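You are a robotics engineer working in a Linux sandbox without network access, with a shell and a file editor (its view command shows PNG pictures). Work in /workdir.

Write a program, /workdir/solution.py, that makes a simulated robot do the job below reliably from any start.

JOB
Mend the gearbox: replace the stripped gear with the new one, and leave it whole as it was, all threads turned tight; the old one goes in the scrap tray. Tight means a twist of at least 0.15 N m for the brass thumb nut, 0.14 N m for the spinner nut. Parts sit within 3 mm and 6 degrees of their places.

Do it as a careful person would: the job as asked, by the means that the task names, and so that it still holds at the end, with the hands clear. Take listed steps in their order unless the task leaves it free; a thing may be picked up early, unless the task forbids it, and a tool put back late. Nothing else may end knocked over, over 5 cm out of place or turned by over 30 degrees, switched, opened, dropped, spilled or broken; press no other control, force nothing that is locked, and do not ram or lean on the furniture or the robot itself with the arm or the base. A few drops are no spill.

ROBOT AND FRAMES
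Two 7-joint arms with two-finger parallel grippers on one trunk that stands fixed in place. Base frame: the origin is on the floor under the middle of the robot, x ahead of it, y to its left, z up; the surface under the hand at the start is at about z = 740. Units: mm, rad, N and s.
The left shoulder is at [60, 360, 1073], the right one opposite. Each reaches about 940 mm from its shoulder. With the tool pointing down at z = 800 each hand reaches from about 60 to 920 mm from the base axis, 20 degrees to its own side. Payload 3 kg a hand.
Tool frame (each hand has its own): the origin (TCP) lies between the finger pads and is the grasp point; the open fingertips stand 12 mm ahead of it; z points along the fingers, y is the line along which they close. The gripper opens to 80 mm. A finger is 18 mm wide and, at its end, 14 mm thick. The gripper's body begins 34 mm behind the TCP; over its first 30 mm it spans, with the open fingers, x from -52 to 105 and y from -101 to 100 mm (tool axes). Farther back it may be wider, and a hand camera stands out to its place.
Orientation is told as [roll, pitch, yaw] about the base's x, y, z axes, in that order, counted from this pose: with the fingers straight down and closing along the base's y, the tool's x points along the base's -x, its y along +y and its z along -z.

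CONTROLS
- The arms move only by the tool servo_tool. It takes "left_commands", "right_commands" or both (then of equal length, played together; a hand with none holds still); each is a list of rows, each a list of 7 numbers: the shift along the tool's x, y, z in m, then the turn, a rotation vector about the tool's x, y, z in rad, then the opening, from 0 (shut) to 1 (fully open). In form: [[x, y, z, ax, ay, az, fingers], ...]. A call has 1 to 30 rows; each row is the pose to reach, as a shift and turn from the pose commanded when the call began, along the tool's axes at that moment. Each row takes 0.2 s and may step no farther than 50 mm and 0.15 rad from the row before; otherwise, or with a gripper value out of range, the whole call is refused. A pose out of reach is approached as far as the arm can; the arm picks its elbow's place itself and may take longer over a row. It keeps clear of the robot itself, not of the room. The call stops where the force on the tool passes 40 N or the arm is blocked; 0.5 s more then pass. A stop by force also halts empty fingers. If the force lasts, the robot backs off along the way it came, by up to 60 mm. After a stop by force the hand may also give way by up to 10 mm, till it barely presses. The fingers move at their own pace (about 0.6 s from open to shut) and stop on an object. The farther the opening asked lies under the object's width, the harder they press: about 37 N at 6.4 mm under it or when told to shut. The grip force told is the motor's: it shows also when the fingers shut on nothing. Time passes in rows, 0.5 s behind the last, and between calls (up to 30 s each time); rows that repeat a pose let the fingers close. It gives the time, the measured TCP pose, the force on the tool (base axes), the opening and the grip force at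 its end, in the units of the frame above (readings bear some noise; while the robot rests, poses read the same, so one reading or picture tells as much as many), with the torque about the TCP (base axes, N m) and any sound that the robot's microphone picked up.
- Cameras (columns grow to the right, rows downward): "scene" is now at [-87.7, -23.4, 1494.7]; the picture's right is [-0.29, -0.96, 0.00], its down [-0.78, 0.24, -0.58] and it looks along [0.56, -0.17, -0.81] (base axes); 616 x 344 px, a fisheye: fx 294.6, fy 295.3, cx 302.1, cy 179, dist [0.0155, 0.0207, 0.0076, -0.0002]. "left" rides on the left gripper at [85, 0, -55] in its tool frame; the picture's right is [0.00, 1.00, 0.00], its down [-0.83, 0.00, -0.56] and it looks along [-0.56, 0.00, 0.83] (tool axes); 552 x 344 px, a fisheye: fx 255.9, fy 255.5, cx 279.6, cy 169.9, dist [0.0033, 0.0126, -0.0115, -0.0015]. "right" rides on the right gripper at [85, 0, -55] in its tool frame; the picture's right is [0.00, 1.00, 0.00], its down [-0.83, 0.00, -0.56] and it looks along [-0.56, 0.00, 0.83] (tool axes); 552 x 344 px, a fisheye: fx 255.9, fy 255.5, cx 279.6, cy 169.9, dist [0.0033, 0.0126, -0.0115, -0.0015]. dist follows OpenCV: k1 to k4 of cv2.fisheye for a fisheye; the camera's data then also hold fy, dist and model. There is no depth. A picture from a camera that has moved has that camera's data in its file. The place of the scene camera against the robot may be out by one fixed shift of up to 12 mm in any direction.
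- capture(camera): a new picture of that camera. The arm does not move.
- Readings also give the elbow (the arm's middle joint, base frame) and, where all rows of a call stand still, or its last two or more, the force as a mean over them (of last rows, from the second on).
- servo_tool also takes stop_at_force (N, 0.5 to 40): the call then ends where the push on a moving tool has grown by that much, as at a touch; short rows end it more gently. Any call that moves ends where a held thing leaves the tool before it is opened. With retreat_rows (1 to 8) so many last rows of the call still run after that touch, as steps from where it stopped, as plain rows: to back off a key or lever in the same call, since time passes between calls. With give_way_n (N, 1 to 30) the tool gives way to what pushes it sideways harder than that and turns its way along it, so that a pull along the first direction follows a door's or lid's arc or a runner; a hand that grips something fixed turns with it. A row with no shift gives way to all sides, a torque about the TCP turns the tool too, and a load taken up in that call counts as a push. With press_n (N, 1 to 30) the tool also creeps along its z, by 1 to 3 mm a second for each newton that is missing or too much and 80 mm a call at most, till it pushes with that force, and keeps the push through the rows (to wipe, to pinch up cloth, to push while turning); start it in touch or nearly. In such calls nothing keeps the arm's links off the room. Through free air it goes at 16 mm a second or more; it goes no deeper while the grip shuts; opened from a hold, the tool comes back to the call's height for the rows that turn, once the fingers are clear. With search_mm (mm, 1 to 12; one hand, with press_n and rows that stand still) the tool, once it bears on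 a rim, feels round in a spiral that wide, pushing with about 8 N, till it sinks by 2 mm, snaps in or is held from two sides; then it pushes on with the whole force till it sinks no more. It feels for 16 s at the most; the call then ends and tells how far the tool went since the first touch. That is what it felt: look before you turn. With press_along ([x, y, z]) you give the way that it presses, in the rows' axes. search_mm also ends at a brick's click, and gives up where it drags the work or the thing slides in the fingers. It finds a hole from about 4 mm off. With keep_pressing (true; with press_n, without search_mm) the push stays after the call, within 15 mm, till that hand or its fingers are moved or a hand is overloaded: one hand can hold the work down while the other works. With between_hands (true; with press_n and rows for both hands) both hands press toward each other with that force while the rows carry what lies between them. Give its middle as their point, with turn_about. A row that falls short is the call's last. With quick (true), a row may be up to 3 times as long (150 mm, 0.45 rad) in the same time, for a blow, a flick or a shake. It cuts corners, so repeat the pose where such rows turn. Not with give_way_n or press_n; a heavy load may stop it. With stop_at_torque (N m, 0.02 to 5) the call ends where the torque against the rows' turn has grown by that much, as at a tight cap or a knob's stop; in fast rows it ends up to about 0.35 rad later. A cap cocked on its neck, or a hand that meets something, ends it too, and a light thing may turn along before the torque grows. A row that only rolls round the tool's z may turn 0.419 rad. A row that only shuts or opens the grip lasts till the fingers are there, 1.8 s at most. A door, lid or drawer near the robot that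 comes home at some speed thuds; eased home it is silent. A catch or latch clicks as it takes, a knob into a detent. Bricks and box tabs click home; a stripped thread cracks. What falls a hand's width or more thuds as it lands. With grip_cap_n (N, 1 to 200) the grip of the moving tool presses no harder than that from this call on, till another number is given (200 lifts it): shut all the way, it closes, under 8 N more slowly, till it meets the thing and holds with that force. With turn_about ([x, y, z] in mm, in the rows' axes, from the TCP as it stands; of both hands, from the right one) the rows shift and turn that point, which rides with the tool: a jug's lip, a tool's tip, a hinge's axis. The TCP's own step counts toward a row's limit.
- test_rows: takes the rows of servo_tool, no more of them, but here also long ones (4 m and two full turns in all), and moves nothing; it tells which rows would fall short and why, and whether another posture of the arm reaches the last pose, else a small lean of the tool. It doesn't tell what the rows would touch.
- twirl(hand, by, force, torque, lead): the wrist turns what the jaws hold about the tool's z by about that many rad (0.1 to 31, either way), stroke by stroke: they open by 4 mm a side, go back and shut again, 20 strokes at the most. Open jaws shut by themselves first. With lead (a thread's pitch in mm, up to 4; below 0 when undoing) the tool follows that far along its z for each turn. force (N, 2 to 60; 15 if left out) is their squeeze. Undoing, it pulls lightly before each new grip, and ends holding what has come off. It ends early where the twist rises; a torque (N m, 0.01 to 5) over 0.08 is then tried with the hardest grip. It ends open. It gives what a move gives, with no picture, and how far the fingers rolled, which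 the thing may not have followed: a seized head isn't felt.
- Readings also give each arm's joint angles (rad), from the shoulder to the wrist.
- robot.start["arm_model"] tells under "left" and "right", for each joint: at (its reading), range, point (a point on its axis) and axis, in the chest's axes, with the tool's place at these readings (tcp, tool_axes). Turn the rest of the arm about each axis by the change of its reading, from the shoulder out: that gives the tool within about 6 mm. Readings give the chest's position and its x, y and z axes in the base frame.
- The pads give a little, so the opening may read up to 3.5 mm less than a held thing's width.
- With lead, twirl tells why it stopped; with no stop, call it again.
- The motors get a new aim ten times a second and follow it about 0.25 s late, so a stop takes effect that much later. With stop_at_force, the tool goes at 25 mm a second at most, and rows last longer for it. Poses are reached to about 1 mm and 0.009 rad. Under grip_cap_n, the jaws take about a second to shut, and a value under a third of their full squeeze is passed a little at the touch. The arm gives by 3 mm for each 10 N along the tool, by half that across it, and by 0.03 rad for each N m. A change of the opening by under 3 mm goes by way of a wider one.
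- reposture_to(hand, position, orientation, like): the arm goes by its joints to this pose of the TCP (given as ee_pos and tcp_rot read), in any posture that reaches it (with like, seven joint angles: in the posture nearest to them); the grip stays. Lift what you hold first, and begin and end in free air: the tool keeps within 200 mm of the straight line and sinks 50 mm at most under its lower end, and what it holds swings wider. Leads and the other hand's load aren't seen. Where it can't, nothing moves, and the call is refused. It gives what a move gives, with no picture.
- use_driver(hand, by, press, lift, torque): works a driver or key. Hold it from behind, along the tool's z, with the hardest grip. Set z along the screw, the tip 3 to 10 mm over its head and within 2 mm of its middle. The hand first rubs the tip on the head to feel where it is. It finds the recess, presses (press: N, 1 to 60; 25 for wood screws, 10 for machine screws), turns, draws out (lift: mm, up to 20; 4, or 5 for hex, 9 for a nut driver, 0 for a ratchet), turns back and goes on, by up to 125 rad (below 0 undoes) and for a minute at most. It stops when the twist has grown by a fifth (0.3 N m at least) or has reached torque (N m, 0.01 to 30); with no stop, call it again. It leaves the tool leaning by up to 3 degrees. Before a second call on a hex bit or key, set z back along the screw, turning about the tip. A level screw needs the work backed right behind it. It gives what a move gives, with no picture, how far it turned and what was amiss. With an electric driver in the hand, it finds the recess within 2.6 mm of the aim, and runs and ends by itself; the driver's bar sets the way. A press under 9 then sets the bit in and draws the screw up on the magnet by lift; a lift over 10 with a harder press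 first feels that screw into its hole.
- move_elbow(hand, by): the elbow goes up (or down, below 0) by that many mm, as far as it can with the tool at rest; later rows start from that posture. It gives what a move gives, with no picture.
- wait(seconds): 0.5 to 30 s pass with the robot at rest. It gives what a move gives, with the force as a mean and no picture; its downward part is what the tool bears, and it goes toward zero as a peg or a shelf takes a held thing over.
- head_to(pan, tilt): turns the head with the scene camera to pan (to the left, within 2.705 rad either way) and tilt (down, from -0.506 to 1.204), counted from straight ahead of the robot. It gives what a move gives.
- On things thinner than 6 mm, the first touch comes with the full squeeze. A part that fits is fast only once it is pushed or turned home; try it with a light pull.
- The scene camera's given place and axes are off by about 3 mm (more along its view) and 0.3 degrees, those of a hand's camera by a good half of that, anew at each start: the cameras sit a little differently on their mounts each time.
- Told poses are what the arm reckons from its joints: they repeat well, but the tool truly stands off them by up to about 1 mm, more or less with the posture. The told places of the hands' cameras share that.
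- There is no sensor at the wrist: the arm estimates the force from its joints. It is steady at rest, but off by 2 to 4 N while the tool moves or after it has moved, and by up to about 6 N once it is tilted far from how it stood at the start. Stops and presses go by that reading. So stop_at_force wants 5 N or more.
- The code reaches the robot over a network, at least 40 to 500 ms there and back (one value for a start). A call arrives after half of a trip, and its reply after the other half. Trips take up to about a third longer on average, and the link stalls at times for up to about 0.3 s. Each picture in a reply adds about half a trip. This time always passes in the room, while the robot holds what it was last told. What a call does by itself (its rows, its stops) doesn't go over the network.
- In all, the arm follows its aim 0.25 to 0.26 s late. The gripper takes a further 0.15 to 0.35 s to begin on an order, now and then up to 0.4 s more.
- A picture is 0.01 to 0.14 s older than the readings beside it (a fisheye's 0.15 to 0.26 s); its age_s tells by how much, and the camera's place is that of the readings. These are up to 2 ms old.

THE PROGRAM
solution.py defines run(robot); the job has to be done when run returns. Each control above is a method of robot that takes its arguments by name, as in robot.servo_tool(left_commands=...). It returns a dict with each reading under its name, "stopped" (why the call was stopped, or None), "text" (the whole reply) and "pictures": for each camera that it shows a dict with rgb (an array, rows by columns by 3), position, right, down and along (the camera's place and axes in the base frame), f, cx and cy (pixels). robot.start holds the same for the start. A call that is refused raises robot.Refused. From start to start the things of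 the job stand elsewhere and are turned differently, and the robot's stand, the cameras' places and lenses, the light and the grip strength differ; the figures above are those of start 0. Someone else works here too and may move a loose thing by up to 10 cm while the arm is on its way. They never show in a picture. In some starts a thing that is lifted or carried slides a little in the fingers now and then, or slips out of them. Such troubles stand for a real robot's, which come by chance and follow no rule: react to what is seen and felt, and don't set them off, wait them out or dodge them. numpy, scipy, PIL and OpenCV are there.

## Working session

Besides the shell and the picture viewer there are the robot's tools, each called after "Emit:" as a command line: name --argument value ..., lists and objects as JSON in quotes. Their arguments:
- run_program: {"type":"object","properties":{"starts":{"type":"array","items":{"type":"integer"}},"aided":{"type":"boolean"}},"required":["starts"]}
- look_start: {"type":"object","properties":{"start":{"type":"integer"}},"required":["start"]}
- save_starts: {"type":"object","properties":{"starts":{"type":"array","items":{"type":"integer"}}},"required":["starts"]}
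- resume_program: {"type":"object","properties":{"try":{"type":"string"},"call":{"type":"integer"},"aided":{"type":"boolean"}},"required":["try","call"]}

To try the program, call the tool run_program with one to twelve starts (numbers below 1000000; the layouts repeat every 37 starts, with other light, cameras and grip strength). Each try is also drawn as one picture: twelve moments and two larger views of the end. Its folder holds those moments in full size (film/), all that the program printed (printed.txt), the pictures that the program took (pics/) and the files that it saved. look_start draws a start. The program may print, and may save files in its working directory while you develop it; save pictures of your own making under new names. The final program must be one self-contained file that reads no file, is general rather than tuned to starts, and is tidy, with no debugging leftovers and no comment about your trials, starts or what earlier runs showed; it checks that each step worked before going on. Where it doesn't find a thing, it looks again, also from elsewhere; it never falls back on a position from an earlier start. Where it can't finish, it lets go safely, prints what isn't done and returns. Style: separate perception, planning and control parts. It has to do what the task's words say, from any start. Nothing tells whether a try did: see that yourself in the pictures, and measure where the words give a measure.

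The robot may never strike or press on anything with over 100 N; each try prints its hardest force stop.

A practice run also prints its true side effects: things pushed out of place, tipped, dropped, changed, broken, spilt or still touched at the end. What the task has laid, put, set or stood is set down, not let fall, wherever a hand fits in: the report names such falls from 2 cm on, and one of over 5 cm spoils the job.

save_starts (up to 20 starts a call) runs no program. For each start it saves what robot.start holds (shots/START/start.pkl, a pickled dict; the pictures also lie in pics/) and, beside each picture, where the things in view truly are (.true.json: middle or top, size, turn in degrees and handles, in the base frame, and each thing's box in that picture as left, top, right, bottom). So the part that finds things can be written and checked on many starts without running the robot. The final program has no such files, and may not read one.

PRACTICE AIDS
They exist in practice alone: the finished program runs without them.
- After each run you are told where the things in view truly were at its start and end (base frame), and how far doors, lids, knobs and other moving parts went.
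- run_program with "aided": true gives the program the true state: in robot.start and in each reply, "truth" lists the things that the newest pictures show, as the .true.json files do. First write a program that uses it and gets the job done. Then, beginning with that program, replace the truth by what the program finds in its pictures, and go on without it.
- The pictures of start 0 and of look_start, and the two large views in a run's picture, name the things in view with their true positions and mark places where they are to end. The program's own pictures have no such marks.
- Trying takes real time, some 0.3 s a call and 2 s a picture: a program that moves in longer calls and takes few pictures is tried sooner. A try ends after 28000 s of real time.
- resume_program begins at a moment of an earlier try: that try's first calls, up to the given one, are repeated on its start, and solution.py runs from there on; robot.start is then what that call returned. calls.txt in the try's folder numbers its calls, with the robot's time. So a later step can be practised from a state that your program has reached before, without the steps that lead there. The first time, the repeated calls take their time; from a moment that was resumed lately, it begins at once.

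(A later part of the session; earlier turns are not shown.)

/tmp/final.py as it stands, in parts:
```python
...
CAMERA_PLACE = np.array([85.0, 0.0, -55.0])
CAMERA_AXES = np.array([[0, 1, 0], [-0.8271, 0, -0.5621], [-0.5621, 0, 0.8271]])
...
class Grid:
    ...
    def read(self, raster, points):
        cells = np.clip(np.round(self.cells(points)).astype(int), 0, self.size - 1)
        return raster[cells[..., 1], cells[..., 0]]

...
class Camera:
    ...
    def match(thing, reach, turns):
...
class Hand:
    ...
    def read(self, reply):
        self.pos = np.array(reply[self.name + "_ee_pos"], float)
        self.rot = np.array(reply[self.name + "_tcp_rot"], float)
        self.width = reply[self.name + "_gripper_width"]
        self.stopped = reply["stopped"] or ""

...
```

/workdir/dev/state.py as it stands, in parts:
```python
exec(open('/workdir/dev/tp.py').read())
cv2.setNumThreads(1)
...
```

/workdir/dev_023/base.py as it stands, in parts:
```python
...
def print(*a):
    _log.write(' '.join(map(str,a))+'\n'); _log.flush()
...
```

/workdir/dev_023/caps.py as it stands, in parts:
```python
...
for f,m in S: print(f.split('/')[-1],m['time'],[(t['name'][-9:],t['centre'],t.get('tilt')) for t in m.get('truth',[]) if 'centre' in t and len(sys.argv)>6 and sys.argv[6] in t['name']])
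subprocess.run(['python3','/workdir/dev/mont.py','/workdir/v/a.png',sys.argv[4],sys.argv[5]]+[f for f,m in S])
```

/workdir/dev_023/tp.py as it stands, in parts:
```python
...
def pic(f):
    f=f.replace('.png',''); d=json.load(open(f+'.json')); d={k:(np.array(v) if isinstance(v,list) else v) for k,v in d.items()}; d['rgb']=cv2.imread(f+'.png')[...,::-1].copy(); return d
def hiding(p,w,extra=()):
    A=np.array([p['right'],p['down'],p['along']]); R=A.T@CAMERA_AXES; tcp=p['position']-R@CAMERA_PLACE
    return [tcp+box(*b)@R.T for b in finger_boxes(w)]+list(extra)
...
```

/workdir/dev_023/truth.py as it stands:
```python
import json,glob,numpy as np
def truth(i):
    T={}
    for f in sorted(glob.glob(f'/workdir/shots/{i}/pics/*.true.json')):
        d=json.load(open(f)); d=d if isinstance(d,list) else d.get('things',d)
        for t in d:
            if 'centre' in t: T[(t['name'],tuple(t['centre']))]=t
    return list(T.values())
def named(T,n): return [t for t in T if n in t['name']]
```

```bash
cd /workdir && sed -n '14,24p;60,90p' runs/026_start96/log.txt | cut -c1-175; cat > dev/strokes.py <<'E'
import re,glob,sys,numpy as np
for d in sys.argv[1:]:
    try: L=open(d+'/log.txt').read().split('\n')
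    except Exception: continue
    seqs=[];cur=[];prev=None
    for l in L:
        m=re.match(r'\s*([\d.]+) #\d+ (\S+) l \[([^\]]*)\] \[([^\]]*)\]',l)
        if not m: continue
        z=float(m[3].split()[2]); yaw=float(m[4].split(',')[2])
        if m[2].startswith('unscrew') and prev and abs((yaw-prev[1]+np.pi)%(2*np.pi)-np.pi)>1: cur.append(round(z-prev[0],1))
        elif 'unscrew' not in m[2] and cur: seqs.append(cur); cur=[]
        prev=(z,yaw)
    print(d.split('/')[-1],' | '.join('%d: %.1f..%.1f %.1f'%(len(s),min(s[:-1] or [0]),max(s[:-1] or [0]),s[-1]) for s in seqs))
E
python3 dev/strokes.py runs/01[89]_* runs/02*
```

```text
   27.5 #14 grip<close_on<unscrew l [750.5 251.8 878.8] [0.004, 0.0, -1.59] F [4.8, -0.7, -0.6] Tz -0.02 w 26.0 g41 j3 0.3 j7 -1.3  {propelle [ -0.5  -1.8 -19.8] y-90 t0} {spi
   31.3 #15 grip<unscrew<detach l [750.9 251.3 878.3] [0.002, 0.007, 3.13] F [-1.8, -1.1, -0.9] Tz 0.02 w 26.1 g41 j3 0.6 j7 -2.7  {propelle [ -0.9  -1.3 -19.3] y-90 t0} {spin
   32.3 #16 unscrew<detach<take l [750.9 251.3 878.3] [0.001, 0.006, 3.129] F [-2.0, -0.4, -1.0] Tz 0.02 w 26.1 g41 j3 0.6 j7 -2.7  {propelle [ -0.9  -1.3 -19.3] y-90 t0} {spi
   35.5 #17 unscrew<detach<take l [750.4 251.4 877.6] [0.0, 0.005, 1.344] F [-1.7, 0.6, -9.2] Tz -0.04 w 26.1 g41 j3 -0.2 j7 1.4  {propelle [ -0.4  -1.4 -18.6] y-90 t0} {spinn
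   41.2 #18 grip<unscrew<detach l [751.1 251.2 877.4] [0.0, -0.002, 3.124] F [-1.3, 0.5, -1.9] Tz 0.02 w 25.6 g41 j3 0.6 j7 -2.7  {propelle [ -1.1  -1.2 -18.4] y-90 t0} {spinn
   44.3 #19 unscrew<detach<take l [750.4 251.1 876.7] [0.002, 0.003, 1.34] F [-2.3, 0.4, -9.0] Tz -0.02 w 25.6 g42 j3 -0.2 j7 1.4  {propelle [ -0.4  -1.1 -17.7] y-90 t0} {spin
   50.0 #20 grip<unscrew<detach l [750.9 251.1 876.6] [0.002, -0.002, 3.126] F [-1.6, 2.6, -0.8] Tz 0.0 w 26.1 g41 j3 0.6 j7 -2.7  {propelle [ -0.9  -1.1 -17.6] y-91 t0} {spin
   53.2 #21 unscrew<detach<take l [750.3 251.5 875.6] [0.0, 0.002, 1.342] F [1.3, 1.9, -13.0] Tz 0.0 w 26.1 g40 j3 -0.2 j7 1.4  {propelle [ -0.3  -1.5 -16.6] y-91 t0} {spinner
   58.8 #22 grip<unscrew<detach l [751.1 251.2 876.3] [0.002, 0.007, 3.124] F [-1.4, 0.5, 3.2] Tz -0.05 w 25.8 g41 j3 0.6 j7 -2.7  {propelle [ -1.1  -1.2 -17.3] y-104 t0} {spi
   62.0 #23 unscrew<detach<take l [750.2 250.9 875.6] [0.0, 0.005, 1.344] F [-3.8, 0.1, -10.6] Tz 0.02 w 25.6 g41 j3 -0.2 j7 1.4  {propelle [ -0.2  -0.9 -16.6] y-104 t0} {spin
   67.6 #24 grip<unscrew<detach l [751.1 251.3 876.1] [0.004, 0.003, 3.126] F [-2.1, 2.2, 2.1] Tz -0.08 w 26.1 g41 j3 0.6 j7 -2.7  {propelle [ -1.1  -1.3 -17.1] y-134 t0} {spi
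  158.2 #60 grip<close_on<unscrew l [750.4 307.4 845.3] [0.0, -0.002, -1.506] F [-1.2, 0.7, 1.0] Tz 0.03 w 21.9 g41 j3 0.3 j7 -1.3  {nut [-0.4 -1.4 -8.3] y-90 t0} 
  162.4 #61 grip<unscrew<detach l [750.6 307.5 844.8] [0.003, 0.004, -3.077] F [0.1, -0.4, -1.2] Tz -0.05 w 22.1 g41 j3 0.6 j7 -2.7  {nut [-0.6 -1.5 -7.8] y-90 t0} 
  163.4 #62 unscrew<detach<take l [750.6 307.5 844.8] [0.005, 0.004, -3.075] F [-2.6, 1.1, 0.3] Tz -0.01 w 22.1 g40 j3 0.6 j7 -2.7  {nut [-0.6 -1.5 -7.8] y-90 t0} 
  166.6 #63 unscrew<detach<take l [750.2 307.9 843.9] [-0.002, 0.005, 1.431] F [0.3, 2.8, -7.8] Tz 0.01 w 22.1 g41 j3 -0.3 j7 1.4  {nut [-0.2 -1.9 -5.9] y168 t0} 
  172.0 #64 grip<unscrew<detach l [750.5 307.2 844.3] [0.0, -0.002, -3.079] F [1.4, -0.5, -0.3] Tz -0.04 w 21.7 g41 j3 0.6 j7 -2.7  {nut [-0.5 -1.2 -6.3] y168 t0} 
  175.3 #65 unscrew<detach<take l [750.2 307.8 843.2] [0.0, 0.003, 1.428] F [0.5, -0.4, -9.3] Tz 0.02 w 21.7 g40 j3 -0.3 j7 1.4  {nut [-0.2 -1.8 -5.2] y66 t0} 
  180.7 #66 grip<unscrew<detach l [750.7 307.4 844.1] [0.004, 0.003, -3.075] F [-1.1, 2.2, 1.9] Tz -0.05 w 22.0 g41 j3 0.6 j7 -2.7  {nut [-0.7 -1.4 -6.1] y66 t0} 
  183.9 #67 unscrew<detach<take l [750.  307.4 843. ] [0.0, 0.0, 1.431] F [1.4, -0.6, -11.5] Tz 0.06 w 22.0 g41 j3 -0.3 j7 1.4  {nut [ 0.  -1.4 -4. ] y-36 t0} 
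  189.7 #68 grip<unscrew<detach l [751.  307.3 843.9] [0.007, 0.003, -3.079] F [-1.1, 0.4, 3.5] Tz 0.01 w 21.6 g41 j3 0.6 j7 -2.7  {nut [-1.  -1.3 -4.9] y-36 t0} 
  192.9 #69 unscrew<detach<take l [750.2 307.1 842.8] [0.0, 0.005, 1.422] F [-2.7, 0.7, -13.7] Tz 0.07 w 21.6 g40 j3 -0.3 j7 1.4  {nut [-0.2 -1.1 -3.8] y-141 t0} 
  198.5 #70 grip<unscrew<detach l [751.9 307.3 843.9] [0.005, 0.005, -3.091] F [-1.3, 1.4, -0.6] Tz 0.01 w 21.7 g41 j3 0.6 j7 -2.7  {nut [-1.9 -1.3 -4.9] y-139 t0} {'stopped':
  199.5 #71 release<grip<unscrew l [751.8 307.2 843.8] [0.007, 0.005, -3.084] F [-1.8, 0.7, -1.6] Tz -0.03 w 37.4 g0 j3 0.6 j7 -2.7  {'stops so far': '1, the hardest at 40 N'}
  199.5 MISHAP the fingers did not close on the first thumb nut
  200.9 #72 travel<close_on<unscrew l [751.4 307.5 927.4] [0.007, 0.005, -3.084] F [-0.5, 0.8, -1.4] Tz -0.02 w 37.4 g0 j3 0.6 j7 -2.8  {'stops so far': '1, the hardest at 40 
  203.0 #73 travel<close_on<unscrew l [749.4 307.1 928.3] [0.004, 0.003, -1.498] F [-1.2, -0.6, -1.5] Tz 0.01 w 37.4 g0 j3 0.3 j7 -1.3  {'stops so far': '1, the hardest at 40 
  204.6 #74 travel<close_on<unscrew l [749.7 306.8 872.5] [0.002, 0.003, -1.506] F [0.0, 0.4, -0.9] Tz -0.06 w 37.4 g0 j3 0.3 j7 -1.3  {'stops so far': '1, the hardest at 40 N
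  206.6 #75 feel_down<close_on<unscrew l [749.9 307.5 848.7] [0.001, -0.005, -1.506] F [-1.3, 1.0, 0.0] Tz 0.05 w 37.4 g0 j3 0.3 j7 -1.3  {'stops so far': '1, the hardest at 4
  207.7 #76 feel_down<close_on<unscrew l [749.7 307.5 844.9] [0.001, -0.005, -1.506] F [-1.3, 0.6, 0.3] Tz -0.01 w 37.4 g0 j3 0.3 j7 -1.3  {'stops so far': '1, the hardest at 
  209.3 #77 grip<close_on<unscrew l [750.3 307.5 845.1] [0.003, -0.005, -1.506] F [1.3, 0.7, 0.7] Tz -0.01 w 21.9 g41 j3 0.3 j7 -1.3  {nut [-0.3 -1.5 -6.1] y-139 t0} {'stops s
  212.7 #78 grip<unscrew<detach l [750.2 307.1 845.4] [-0.002, 0.001, -3.082] F [-1.1, -0.4, -0.2] Tz -0.06 w 21.8 g41 j3 0.6 j7 -2.7  {nut [-0.2 -1.1 -6.4] y-139 t0} {'stops 
  213.7 #79 unscrew<detach<take l [750.2 307.1 845.4] [-0.002, 0.001, -3.082] F [-1.1, -0.3, -0.2] Tz -0.02 w 21.8 g41 j3 0.6 j7 -2.7  {nut [-0.2 -1.1 -6.4] y-139 t0} {'stops 
  216.9 #80 unscrew<detach<take l [750.3 307.8 844. ] [0.0, 0.003, 1.424] F [0.3, 2.3, -11.0] Tz -0.11 w 21.6 g41 j3 -0.2 j7 1.4  {nut [-0.3 -1.8 -4. ] y120 t0} {'stops so far
  222.1 #81 grip<unscrew<detach l [750.2 307.3 844.3] [0.004, 0.005, -3.077] F [-1.5, -0.3, -0.9] Tz 0.04 w 22.0 g41 j3 0.6 j7 -2.7  {nut [-0.2 -1.3 -4.3] y120 t0} {'stops so 
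  225.3 #82 unscrew<detach<take l [750.3 307.8 843.1] [0.0, 0.004, 1.421] F [2.0, 1.9, -13.6] Tz -0.03 w 22.0 g41 j3 -0.2 j7 1.4  {nut [-0.3 -1.8 -3.1] y18 t0} {'stops so far'
  231.3 #83 grip<unscrew<detach l [750.3 307.2 843.8] [0.005, 0.002, -3.084] F [-0.3, 0.7, 3.0] Tz -0.01 w 21.5 g41 j3 0.6 j7 -2.7  {nut [-0.3 -1.2 -3.8] y18 t0} {'stops so fa
  234.5 #84 unscrew<detach<take l [750.1 307.8 842.9] [-0.001, 0.005, 1.426] F [2.0, -0.1, -12.8] Tz -0.15 w 21.5 g41 j3 -0.3 j7 1.4  {nut [-0.1 -1.8 -1.9] y-84 t0} {'stops so
  239.9 #85 grip<unscrew<detach l [750.9 307.2 844. ] [0.005, 0.002, -3.086] F [0.5, -0.8, 2.6] Tz -0.14 w 22.0 g41 j3 0.6 j7 -2.7  {nut [-0.9 -1.2 -3. ] y-84 t0} {'stops so f
  243.2 #86 unscrew<detach<take l [750.  307.4 843.1] [0.0, 0.0, 1.427] F [0.1, 1.0, -13.3] Tz -0.01 w 21.9 g41 j3 -0.3 j7 1.4  {nut [ 0.  -1.4 -1.1] y175 t0} {'stops so far':
  249.0 #87 grip<unscrew<detach l [751.9 307.3 844. ] [0.005, 0.009, -3.084] F [0.7, -0.8, 4.9] Tz -0.03 w 22.1 g41 j3 0.6 j7 -2.7  {nut [-1.9 -1.3 -2. ] y175 t0} {'stops so f
  252.2 #88 unscrew<detach<take l [751.  308.4 847.9] [0.002, -0.002, 1.423] F [-1.8, 1.1, -1.8] Tz 0.0 w 22.1 g41 j3 -0.3 j7 1.4  {nut [ 0.  -0.4 -0.9] y73 t1} {'stops so far
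  257.9 #89 carry<hover<lay_on l [625.6 575.8 802.7] [-0.002, -0.002, 0.714] F [-0.7, 0.8, -1.8] Tz -0.1 w 22.1 g41 j3 -0.2 j7 0.2  {nut [ 1.4 -0.8 -0.7] y32 t0} {'stops so fa
018_start12 9: 0.7..1.1 4.0 | 9: 0.7..0.9 2.4 | 9: 0.4..0.7 4.0
018_start13 9: 0.6..1.1 3.3 | 9: 0.6..0.8 3.1 | 9: 0.4..0.8 3.1
018_start17 9: 0.4..0.9 3.4 | 9: 0.2..0.8 3.2 | 9: 0.3..0.8 3.3
018_start2 9: 0.6..0.9 4.0 | 9: 0.2..0.7 3.0 | 9: 0.5..0.7 3.8
018_start23 9: 0.5..0.9 3.3 | 9: 0.5..0.9 3.1 | 9: 0.5..0.6 3.4
018_start24 9: 0.5..1.0 3.6 | 9: 0.5..0.8 3.6 | 9: 0.3..1.0 3.7
018_start26 9: 0.1..0.4 2.8 | 9: -0.1..0.2 3.5 | 9: 0.0..0.2 3.6
018_start40 9: 1.2..1.4 3.7 | 9: 1.0..1.6 3.7 | 9: 1.2..1.3 2.9
018_start41 9: 0.4..0.8 4.1 | 9: 0.3..0.6 2.9 | 9: 0.2..0.6 3.8
018_start43 9: 0.5..0.7 3.6 | 9: 0.4..0.8 3.0 | 9: 0.0..0.5 3.3
018_start5 9: 0.3..0.9 3.8 | 9: 0.4..1.0 2.7 | 9: 0.2..0.8 3.2
018_start8 9: 0.9..1.5 3.6 | 9: 0.7..1.0 4.1 | 9: 0.6..1.1 3.4
019_start0 9: 0.3..0.6 3.3
019_start1 9: 0.5..1.0 3.5 | 9: 0.5..0.8 3.1 | 9: 0.5..0.9 3.1
019_start10 9: 0.6..0.9 3.2
019_start11 9: 0.5..1.4 2.8 | 9: 0.4..0.5 3.1 | 9: 0.4..0.7 3.8
019_start14 9: 0.4..0.8 3.3 | 9: 0.2..0.8 3.8 | 9: 0.3..0.7 2.8
019_start15 9: 0.5..1.1 3.1 | 9: 0.5..0.7 3.3 | 9: 0.5..0.7 3.0
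019_start16 9: 0.4..1.0 3.3 | 9: 0.3..0.8 2.7 | 9: 0.2..1.0 3.1
019_start3 9: 0.7..1.2 2.6 | 9: 0.5..1.1 3.4 | 1: 0.0..0.0 2.6
019_start4 9: 0.6..0.8 4.0 | 9: 0.4..0.7 4.0 | 9: 0.5..0.9 3.2
019_start6 9: 0.2..1.1 3.7 | 9: 0.3..0.4 2.8 | 9: 0.2..0.5 2.9
019_start7 9: 0.5..1.0 2.9 | 9: 0.4..0.8 3.1 | 9: 0.4..0.8 4.1
019_start9 9: 0.5..0.9 4.1
020_start0 9: 0.0..0.7 3.9
020_start1 9: 0.5..1.0 4.5 | 9: 0.4..0.7 4.0 | 9: 0.4..0.8 3.5
020_start10 9: 0.6..1.1 3.7 | 9: 0.4..0.8 3.9 | 9: 0.5..0.7 3.3
020_start11 9: 0.5..1.0 3.6
020_start14 9: 0.5..0.9 3.6 | 9: 0.4..0.7 3.0 | 9: 0.3..0.8 4.0
020_start16 9: 0.7..0.8 3.3 | 9: 0.2..0.9 3.3 | 9: 0.3..0.7 3.5
020_start19 9: 0.6..1.1 3.1 | 9: 0.5..0.9 3.8 | 9: 0.5..0.9 3.8 | 1: 0.0..0.0 4.0
020_start22 9: 0.6..0.9 3.5 | 9: 0.5..1.0 3.6 | 9: 0.6..0.8 3.7
020_start3 11: 0.6..2.5 3.0 | 9: 0.4..0.9 3.4 | 9: 0.4..1.0 4.1
020_start4 9: 0.6..1.0 4.2 | 9: 0.6..0.8 4.0 | 9: 0.5..0.8 3.7
020_start7 9: 0.7..1.1 4.2 | 9: 0.5..1.0 3.7 | 9: 0.3..0.7 3.5
020_start9 9: 0.5..1.0 3.9 | 9: 0.5..0.7 4.1 | 9: 0.4..0.8 3.5
021_start0 9: 0.2..0.7 3.3
021_start3 9: 0.6..1.2 3.3
022_start0 9: 0.3..0.7 3.7
022_start10 9: 0.7..1.1 3.5 | 9: 0.5..0.8 3.7 | 9: 0.3..1.0 3.4
022_start12 9: 0.7..1.0 3.4 | 9: 0.5..1.0 4.0 | 9: 0.4..0.9 3.0
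022_start13 9: 0.6..0.9 3.1 | 9: 0.4..0.8 3.9 | 9: 0.4..0.8 3.1
022_start17 9: 0.6..1.1 3.5 | 9: 0.3..0.6 3.1 | 9: 0.2..0.7 3.8
022_start2 9: 0.3..1.1 2.9 | 9: 0.4..0.7 3.7 | 9: 0.5..0.7 3.6
022_start20 9: 0.5..1.0 3.3 | 9: 0.4..0.8 3.5 | 9: 0.4..0.7 3.1
022_start23 9: 0.5..0.9 3.2 | 9: 0.5..0.6 3.1 | 9: 0.4..0.7 4.3
022_start25 
022_start3 9: 0.4..1.1 3.2 | 9: 0.6..1.0 3.5 | 9: 0.1..0.9 3.5
022_start5 9: 0.3..1.0 3.7 | 9: 0.4..0.6 3.3 | 9: 0.5..0.7 3.4
022_start8 9: 0.8..1.3 3.2 | 9: 0.8..1.2 3.7 | 9: 0.6..1.0 3.9
023_start0 9: 0.4..0.9 3.0 | 9: 0.0..0.4 3.5 | 9: 0.0..0.6 3.7
023_start10 9: 0.5..1.0 3.0 | 9: 0.5..0.8 3.9 | 9: 0.4..0.8 2.9
023_start13 9: 0.7..1.0 3.9 | 9: 0.4..0.8 3.2 | 9: 0.4..0.9 4.1
023_start15 9: 0.4..1.1 3.5 | 9: 0.3..0.7 3.3 | 9: 0.4..1.0 2.4
023_start18 9: 0.2..0.8 4.1 | 9: 0.0..0.5 4.1 | 9: 0.0..0.4 4.2
023_start2 9: 0.7..0.8 3.8 | 9: 0.4..0.9 4.1 | 9: 0.3..0.7 3.0
023_start21 9: 0.7..1.1 3.6 | 9: 0.5..0.7 2.8 | 9: 0.5..0.8 4.3
023_start24 9: 0.7..1.1 2.6 | 9: 0.1..0.8 2.9 | 9: 0.2..0.7 3.8
023_start25 9: 0.5..1.0 3.4 | 9: 0.4..0.9 4.2 | 9: 0.3..0.8 2.9
023_start3 10: 0.7..2.5 3.4 | 9: 0.5..0.9 3.2 | 10: 0.6..2.0 3.2
023_start5 9: 0.5..0.9 3.6 | 9: 0.4..0.7 3.4 | 9: 0.3..0.8 2.4
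023_start6 9: 0.5..0.8 4.0 | 9: 0.2..0.4 2.8 | 9: 0.2..0.5 4.0
026_start88 9: 0.7..1.0 3.7 | 9: 0.5..1.0 3.3 | 9: 0.2..0.9 2.9
026_start94 9: 0.3..1.0 4.0 | 9: 0.4..0.8 3.1 | 9: 0.3..0.8 3.9
026_start96 9: -1.1..-0.7 3.2 | 9: -1.4..-0.9 3.9 | 9: -1.2..-0.7 3.2
```

```bash
cd /workdir && tail -125 runs/025_start94/calls.txt | awk '{printf "%s:%s:%s  ", $1,$2,substr($4,1,4)} END{print ""}'; ls runs/025_start94/film; ls runs/025_start94/pics | grep png | tail -32 | tr '\n' ' '
```

```text
351:864.9:serv  352:866.9:serv  353:870.5:serv  354:871.8:serv  355:872.1:capt  356:875.6:serv  357:877.6:serv  358:877.9:capt  359:879.9:serv  360:884.0:serv  361:885.8:serv  362:886.2:capt  363:888.2:serv  364:892.2:serv  365:894.1:serv  366:894.5:capt  367:897.1:serv  368:902.5:serv  369:902.9:capt  370:906.5:serv  371:907.8:serv  372:909.7:serv  373:912.4:serv  374:913.6:serv  375:915.1:serv  376:918.9:serv  377:921.6:serv  378:923.9:serv  379:924.9:serv  380:926.3:serv  381:927.5:serv  382:929.6:serv  383:931.0:serv  384:934.1:serv  385:935.3:serv  386:935.6:capt  387:939.2:serv  388:941.2:serv  389:941.5:capt  390:943.5:serv  391:947.6:serv  392:949.4:serv  393:949.7:capt  394:951.8:serv  395:955.9:serv  396:957.7:serv  397:958.1:capt  398:960.7:serv  399:966.1:serv  400:966.5:capt  401:971.0:serv  402:972.1:serv  403:974.2:serv  404:976.4:serv  405:977.6:serv  406:979.1:serv  407:984.0:serv  408:986.9:serv  409:989.1:serv  410:990.1:serv  411:991.4:serv  412:992.6:serv  413:994.7:serv  414:997.9:serv  415:999.2:serv  416:999.5:capt  417:1004.2:serv  418:1007.1:serv  419:1009.4:serv  420:1011.4:serv  421:1014.3:serv  422:1017.5:serv  423:1018.7:serv  424:1019.1:capt  425:1024.0:serv  426:1026.9:serv  427:1029.3:serv  428:1030.3:serv  429:1031.4:serv  430:1032.6:serv  431:1034.7:serv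  432:1038.4:serv  433:1039.6:serv  434:1040.0:capt  435:1043.5:serv  436:1045.4:serv  437:1045.7:capt  438:1047.7:serv  439:1051.7:serv  440:1053.5:serv  441:1053.9:capt  442:1055.8:serv  443:1059.8:serv  444:1061.7:serv  445:1062.0:capt  446:1064.7:serv  447:1070.2:serv  448:1070.6:capt  449:1074.0:serv  450:1075.5:serv  451:1077.5:serv  452:1080.0:serv  453:1081.2:serv  454:1082.6:serv  455:1086.7:serv  456:1089.3:serv  457:1091.7:serv  458:1092.7:serv  459:1094.5:serv  460:1095.5:serv  461:1097.1:serv  462:1098.1:serv  463:1099.4:serv  464:1100.6:serv  465:1102.6:serv  466:1105.9:serv  467:1107.2:serv  468:1107.5:capt  469:1112.2:serv  470:1115.1:serv  471:1116.9:wait  472:1118.3:serv  473:1120.3:serv  474:1125.2:serv  475:1126.3:serv  
00_0s.png
01_44s.png
02_92s.png
03_140s.png
04_206s.png
05_289s.png
06_362s.png
07_500s.png
08_691s.png
09_854s.png
10_1004s.png
11_1127s.png
269_left.png 317_left.png 320_left.png 333_left.png 336_left.png 340_left.png 344_left.png 347_left.png 361_left.png 364_left.png 368_left.png 372_left.png 376_left.png 392_left.png 405_left.png 408_left.png 412_left.png 416_left.png 420_left.png 437_left.png 440_left.png 444_left.png 449_left.png 452_left.png 468_left.png 477_left.png 487_left.png 490_left.png 494_left.png 499_left.png 502_left.png 522_left.png 
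```

View /workdir/runs/025_start94/film.png

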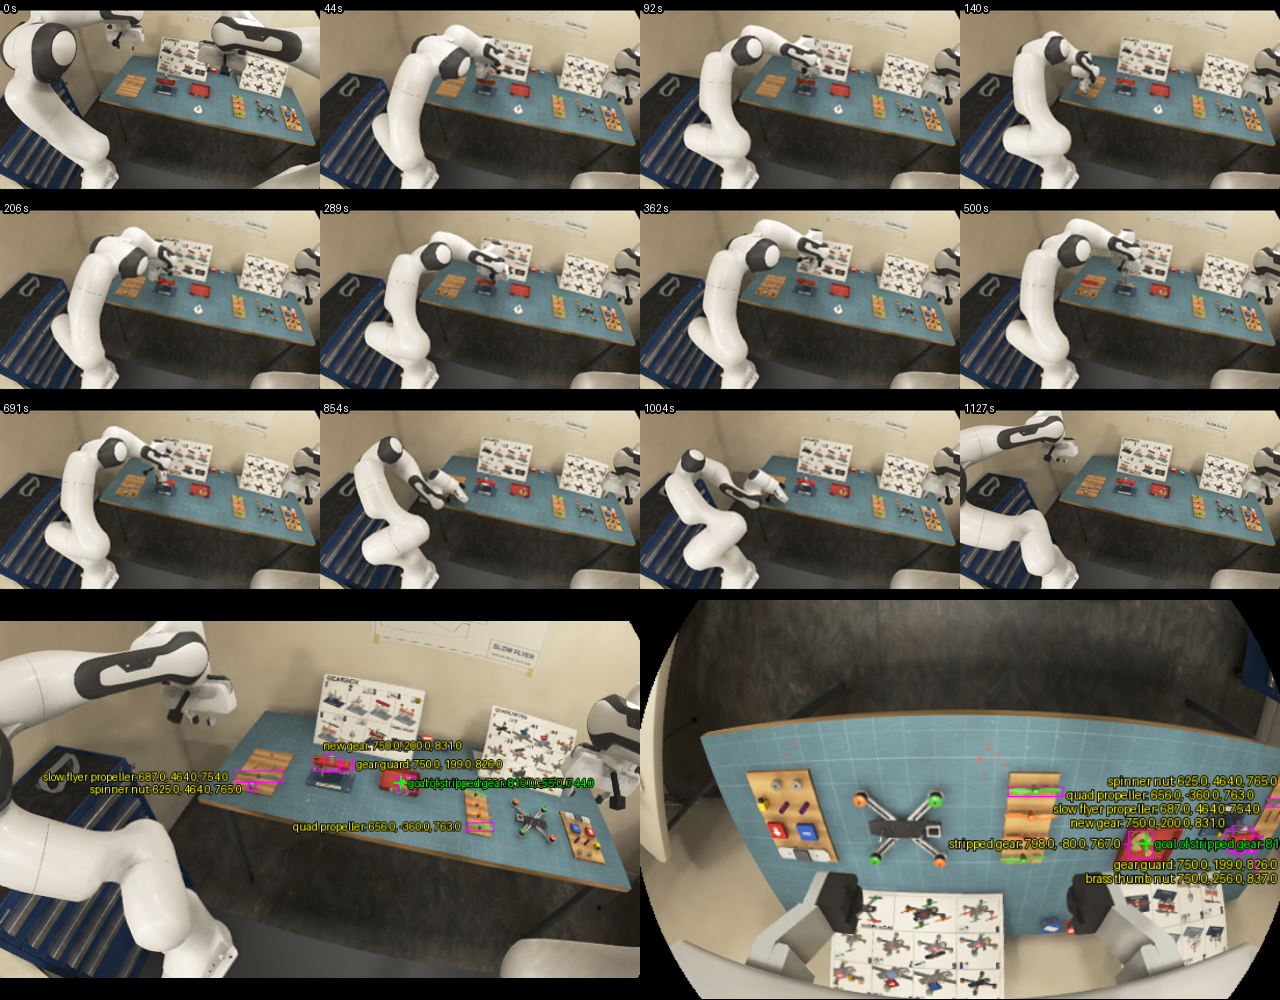

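```bash
cd /workdir && grep wait runs/025_start94/calls.txt; grep wait runs/025_start88/calls.txt; sed -n '300,352p' runs/025_start94/calls.txt | awk '{printf "%s:%s:%s  ", $1,$2,substr($4,1,4)} END{print ""}'; python3 - <<'E'
import json,glob,numpy as np,cv2
exec(open('/workdir/dev/tp.py').read())
ims=[]
for n in (336,340,344,347,361,364,368,372,376,392,405,408,412,420,437,440,452,468,477,487):
    p=pic(f'/workdir/runs/025_start94/pics/{n}_left'); A=np.array([p['right'],p['down'],p['along']]); R=A.T@CAMERA_AXES; tcp=p['position']-R@CAMERA_PLACE
    im=p['rgb'][...,::-1].copy(); cv2.putText(im,f'{n} {tcp.round()}',(5,20),0,0.6,(0,255,255),2); ims.append(cv2.resize(im,None,fx=0.7,fy=0.7))
cv2.imwrite('/workdir/v/a.png',np.vstack([np.hstack(ims[i:i+4]) for i in range(0,20,4)]))
E
```

```text
282 726.2 s wait
471 1116.9 s wait
300:763.3:capt  301:765.4:serv  302:767.5:serv  303:770.0:serv  304:771.2:serv  305:772.6:serv  306:775.0:serv  307:777.7:serv  308:779.8:serv  309:780.9:serv  310:781.9:serv  311:783.3:serv  312:785.4:serv  313:785.8:capt  314:789.2:serv  315:791.1:serv  316:791.4:capt  317:793.5:serv  318:797.5:serv  319:799.4:serv  320:799.8:capt  321:801.7:serv  322:805.7:serv  323:807.5:serv  324:807.8:capt  325:810.5:serv  326:813.9:serv  327:814.3:capt  328:819.8:serv  329:821.0:serv  330:823.0:serv  331:825.2:serv  332:826.5:serv  333:828.3:serv  334:833.8:serv  335:836.5:serv  336:838.6:serv  337:839.8:serv  338:840.8:serv  339:842.0:serv  340:844.1:serv  341:847.5:serv  342:848.8:serv  343:849.1:capt  344:853.8:serv  345:856.4:serv  346:858.7:serv  347:859.9:serv  348:860.9:serv  349:862.4:serv  350:863.4:serv  351:864.9:serv  352:866.9:serv  
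```

View /workdir/v/a.png

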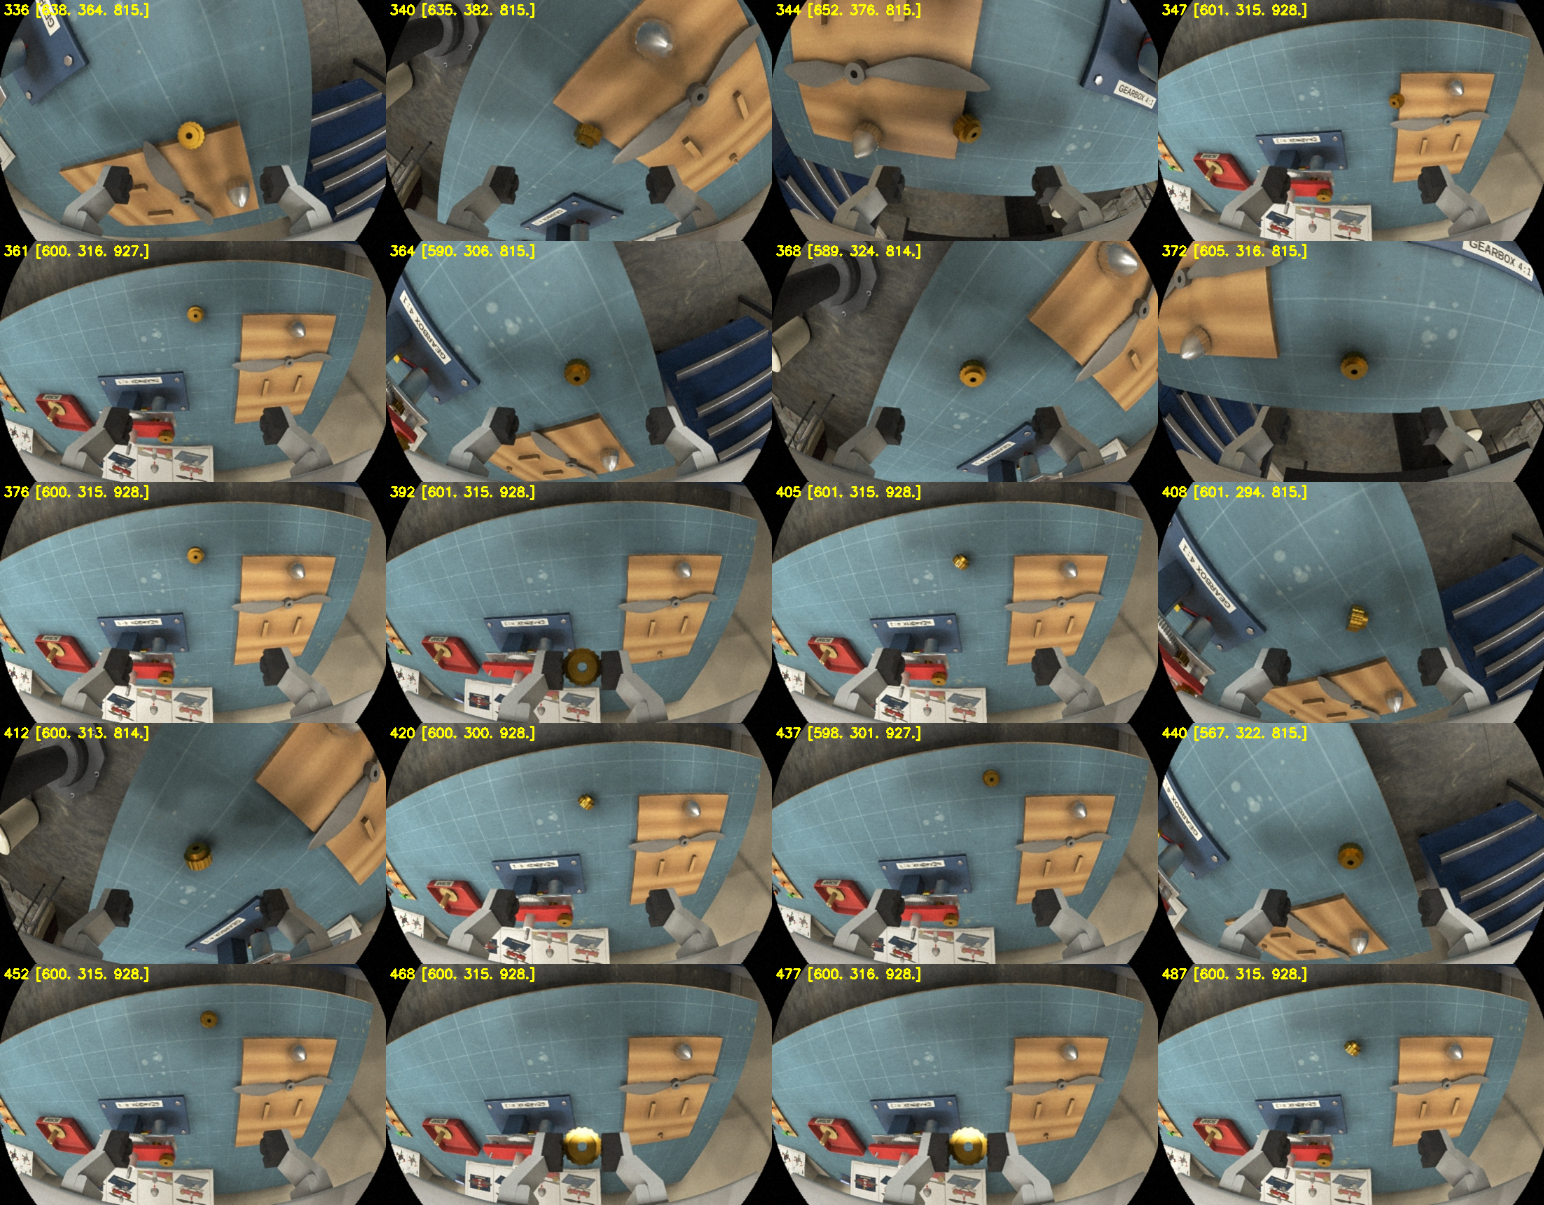

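```bash
cd /workdir && cp solution.py /tmp/sol_026.py && cat > solution.py <<'E'
import numpy as np
def show(r):
    print([l for l in r['text'].split('\n') if l.startswith(('time', 'left', 'stop'))], r['stopped'], [(t['centre'], t['tilt']) for t in r.get('truth', []) if 'thumb' in t['name']])
def run(robot):
    show(robot.start)
    robot.head_to(pan=0.6, tilt=0.95)
    robot.capture(camera='scene'); show(robot.capture(camera='left'))
    show(robot.wait(seconds=1))
E
```

```text
(no output)
```

Emit:
resume_program --try "025_start94" --call 337 --aided true

```text
start 94: the program ran to its end; ended at 844 s after 4 calls; force stops 0; side effects: dv nut1 is still touched; picture: runs/027_start94/film.png
truly, at the start (base frame, mm): new gear middle [617.0, -59.0, 763.0], turned 23.0 degrees; gear guard middle [750.0, 200.0, 826.0], turned -90.0 degrees; slow flyer propeller middle [750.0, 200.0, 859.0], turned -90.0 degrees; brass thumb nut middle [750.0, 256.0, 837.0], turned -90.0 degrees; brass thumb nut middle [750.0, 144.0, 837.0], turned -90.0 degrees; spinner nut middle [750.0, 200.0, 880.0], turned -90.0 degrees; stripped gear middle [750.0, 200.0, 831.0], turned -90.0 degrees; scrap tray top [810.0, -55.0, 744.0], turned -90.0 degrees; drive parts board middle [730.0, 465.0, 752.0], turned -90.0 degrees
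truly, at the end (base frame, mm): new gear middle [750.0, 200.0, 831.0], turned 142.0 degrees; gear guard middle [750.0, 199.0, 826.0], turned -90.0 degrees; slow flyer propeller middle [687.0, 464.0, 754.0], turned -91.0 degrees; brass thumb nut middle [750.0, 256.0, 837.0], turned -156.0 degrees; brass thumb nut middle [606.0, 308.0, 754.0], turned 45.0 degrees; stripped gear middle [798.0, -80.0, 767.0], turned -118.0 degrees; scrap tray top [810.0, -55.0, 744.0], turned -90.0 degrees; drive parts board middle [730.0, 465.0, 752.0], turned -90.0 degrees; scrap tray middle [810.0, -55.0, 754.0], turned -90.0 degrees; quad propeller middle [656.0, -360.0, 763.0], turned -90.0 degrees
['time: 839.8', 'left_ee_pos: [600.3, 315.0, 757.0]', 'left_tcp_rot: [0.0, -0.639, -0.783]', 'left_wrist_force: [1.2, -5.6, 13.6]', 'left_ft_torque: [1.18, 0.64, 0.09]', 'left_gripper_width: 21.4', 'left_gripper_force: 43.9', 'left_joint angles: [-0.796, 0.869, 0.625, 2.368, -0.492, -0.274, -0.712]', 'left_elbow: [293.0, 530.0, 1226.2]', "left joints allow a turn about the tool's z of: [3.84, -4.712]"] None [([750.0, 256.0, 837.0], 0), ([606.0, 308.0, 753.0], 91)]
[] None [([750.0, 256.0, 837.0], 0), ([605.0, 309.0, 753.0], 91)]
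['time: 844.0', 'left_ee_pos: [599.8, 315.2, 756.6]', 'left_tcp_rot: [-0.002, -0.635, -0.781]', 'left_wrist_force: [5.1, -4.8, 10.3]', 'left_mean force: [0.29, -0.63, 4.37]', 'left_ft_torque: [0.67, 0.55, -0.17]', 'left_gripper_width: 21.4', 'left_gripper_force: 44.4', 'left_joint angles: [-0.792, 0.866, 0.623, 2.368, -0.489, -0.271, -0.71]', 'left_elbow: [293.7, 529.0, 1227.1]'] None [([750.0, 256.0, 837.0], 0), ([605.0, 308.0, 753.0], 91)]
```

```bash
cd /workdir; ls runs/027_start94/pics runs/027_start94/film; python3 - <<'E'
import cv2,glob,numpy as np
F=sorted(glob.glob('/workdir/runs/027_start94/pics/*.png'))
print(F)
s=[f for f in F if 'scene' in f][-1]; l=[f for f in F if 'left' in f][-1]
a=cv2.resize(cv2.imread(s),None,fx=2,fy=2); b=cv2.resize(cv2.imread(l),(1232,768))
cv2.imwrite('/workdir/v/a.png',np.vstack([a,b]))
E
```

```text
runs/027_start94/film:
00_0s.png
01_28s.png
02_74s.png
03_109s.png
04_156s.png
05_206s.png
06_289s.png
07_362s.png
08_500s.png
09_622s.png
10_810s.png
11_844s.png

runs/027_start94/pics:
389_scene.json
389_scene.png
390_left.json
390_left.png
['/workdir/runs/027_start94/pics/389_scene.png', '/workdir/runs/027_start94/pics/390_left.png']
```

View /workdir/v/a.png

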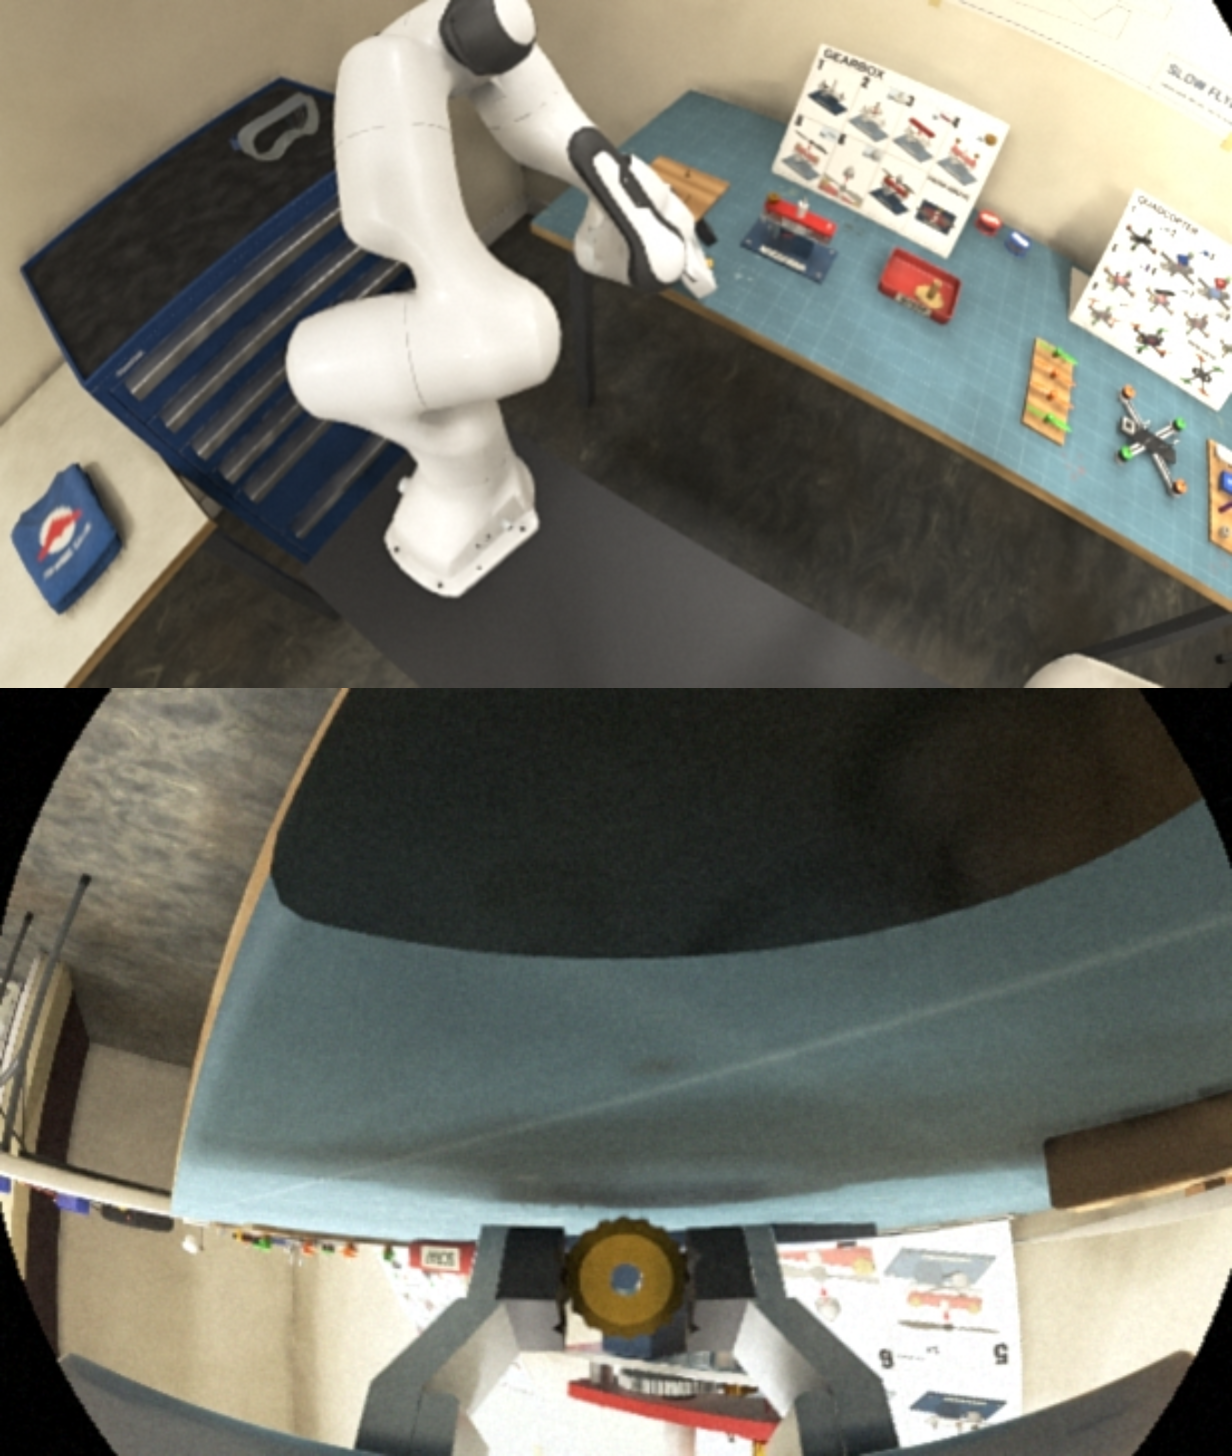

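```bash
cd /workdir && cat > solution.py <<'E'
import numpy as np
from scipy.spatial.transform import Rotation
def show(n, r):
    print(n, r['time'], r['left_ee_pos'], r['left_tcp_rot'], r['left_wrist_force'], r['left_ft_torque'], r['left_joint angles'], r['stopped'], [(t['centre'], t['tilt']) for t in r.get('truth', []) if 'thumb' in t['name']][1:])
def run(robot):
    s = robot.start; show('start', s)
    print(s['arm_model']['left']['range'] if 'arm_model' in s else '')
    A = Rotation.from_euler('xyz', [0, -0.646, -0.785]).as_matrix() @ np.diag([-1., 1, -1])
    up = lambda d, g=0.0: [*map(float, A.T @ [0, 0, d / 1000]), 0, 0, 0, g]
    for n, rows in (('up1.5', [up(1.5)]), ('still', [up(0)]), ('down', [up(-1.8)]), ('up', [up(1.8)]), ('down', [up(-1.8)]), ('up', [up(1.8)]), ('open', [up(0, 0.46)]), ('up10', [up(10, 0.46)])):
        show(n, robot.servo_tool(left_commands=rows))
E
```

```text
(no output)
```

Emit:
resume_program --try "025_start94" --call 337 --aided true

```text
start 94: the program ran to its end; ended at 849 s after 8 calls; force stops 0; side effects: none; picture: runs/028_start94/film.png
truly, at the start (base frame, mm): new gear middle [617.0, -59.0, 763.0], turned 23.0 degrees; gear guard middle [750.0, 200.0, 826.0], turned -90.0 degrees; slow flyer propeller middle [750.0, 200.0, 859.0], turned -90.0 degrees; brass thumb nut middle [750.0, 256.0, 837.0], turned -90.0 degrees; brass thumb nut middle [750.0, 144.0, 837.0], turned -90.0 degrees; spinner nut middle [750.0, 200.0, 880.0], turned -90.0 degrees; stripped gear middle [750.0, 200.0, 831.0], turned -90.0 degrees; scrap tray top [810.0, -55.0, 744.0], turned -90.0 degrees; drive parts board middle [730.0, 465.0, 752.0], turned -90.0 degrees
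truly, at the end (base frame, mm): new gear middle [750.0, 200.0, 831.0], turned 142.0 degrees; gear guard middle [750.0, 199.0, 826.0], turned -90.0 degrees; slow flyer propeller middle [687.0, 464.0, 754.0], turned -91.0 degrees; brass thumb nut middle [750.0, 256.0, 837.0], turned -156.0 degrees; brass thumb nut middle [591.0, 322.0, 747.0], turned 27.0 degrees; stripped gear middle [798.0, -80.0, 767.0], turned -118.0 degrees; scrap tray top [810.0, -55.0, 744.0], turned -90.0 degrees; drive parts board middle [730.0, 465.0, 752.0], turned -90.0 degrees; scrap tray middle [810.0, -55.0, 754.0], turned -90.0 degrees; quad propeller middle [656.0, -360.0, 763.0], turned -90.0 degrees
start 839.8 [600.3, 315.0, 757.0] [0.0, -0.639, -0.783] [1.2, -5.6, 13.6] [1.18, 0.64, 0.09] [-0.796, 0.869, 0.625, 2.368, -0.492, -0.274, -0.712] None [([606.0, 308.0, 753.0], 91)]
[[-2.86234, 2.86234], [-1.72788, 1.72788], [-2.86234, 2.86234], [0.10472, 3.03687], [-2.86234, 2.86234], [-0.57596, 3.12414], [-3.64774, 2.07694]]
up1.5 840.8 [599.9, 314.9, 758.0] [0.0, -0.642, -0.785] [0.1, -2.1, -0.7] [0.04, 0.02, 0.17] [-0.801, 0.869, 0.628, 2.37, -0.496, -0.274, -0.712] None [([605.0, 308.0, 755.0], 91)]
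still 841.8 [599.9, 315.1, 757.5] [-0.002, -0.644, -0.783] [0.3, -1.4, -0.7] [0.12, -0.16, 0.08] [-0.803, 0.871, 0.63, 2.37, -0.496, -0.276, -0.712] None [([605.0, 308.0, 754.0], 91)]
down 842.8 [600.3, 315.4, 757.5] [0.003, -0.63, -0.787] [1.8, -1.1, 3.5] [0.35, 0.04, -0.06] [-0.787, 0.859, 0.62, 2.368, -0.487, -0.269, -0.709] None [([606.0, 308.0, 754.0], 92)]
up 843.8 [599.6, 315.7, 757.4] [-0.003, -0.642, -0.78] [-0.7, 0.8, -0.7] [-0.13, -0.23, -0.22] [-0.801, 0.869, 0.628, 2.37, -0.494, -0.274, -0.71] None [([605.0, 309.0, 754.0], 91)]
down 844.9 [599.5, 316.3, 755.8] [-0.004, -0.627, -0.779] [-2.3, 2.2, -4.1] [-0.42, -0.37, 0.12] [-0.785, 0.859, 0.62, 2.368, -0.482, -0.265, -0.707] None [([605.0, 309.0, 753.0], 92)]
up 845.9 [599.9, 315.5, 757.6] [-0.002, -0.642, -0.782] [-0.7, 0.3, 0.0] [-0.09, -0.24, 0.03] [-0.799, 0.867, 0.628, 2.37, -0.494, -0.274, -0.71] None [([605.0, 308.0, 754.0], 91)]
open 847.4 [599.9, 315.2, 757.5] [0.0, -0.642, -0.784] [-1.5, 1.1, 0.4] [-0.12, -0.07, -0.02] [-0.799, 0.869, 0.627, 2.37, -0.494, -0.274, -0.71] None [([591.0, 322.0, 747.0], 0)]
up10 848.5 [599.6, 315.0, 767.0] [0.0, -0.641, -0.784] [-0.4, 0.6, 0.9] [0.01, -0.03, -0.04] [-0.817, 0.845, 0.648, 2.384, -0.496, -0.262, -0.702] None [([591.0, 322.0, 747.0], 0)]
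```

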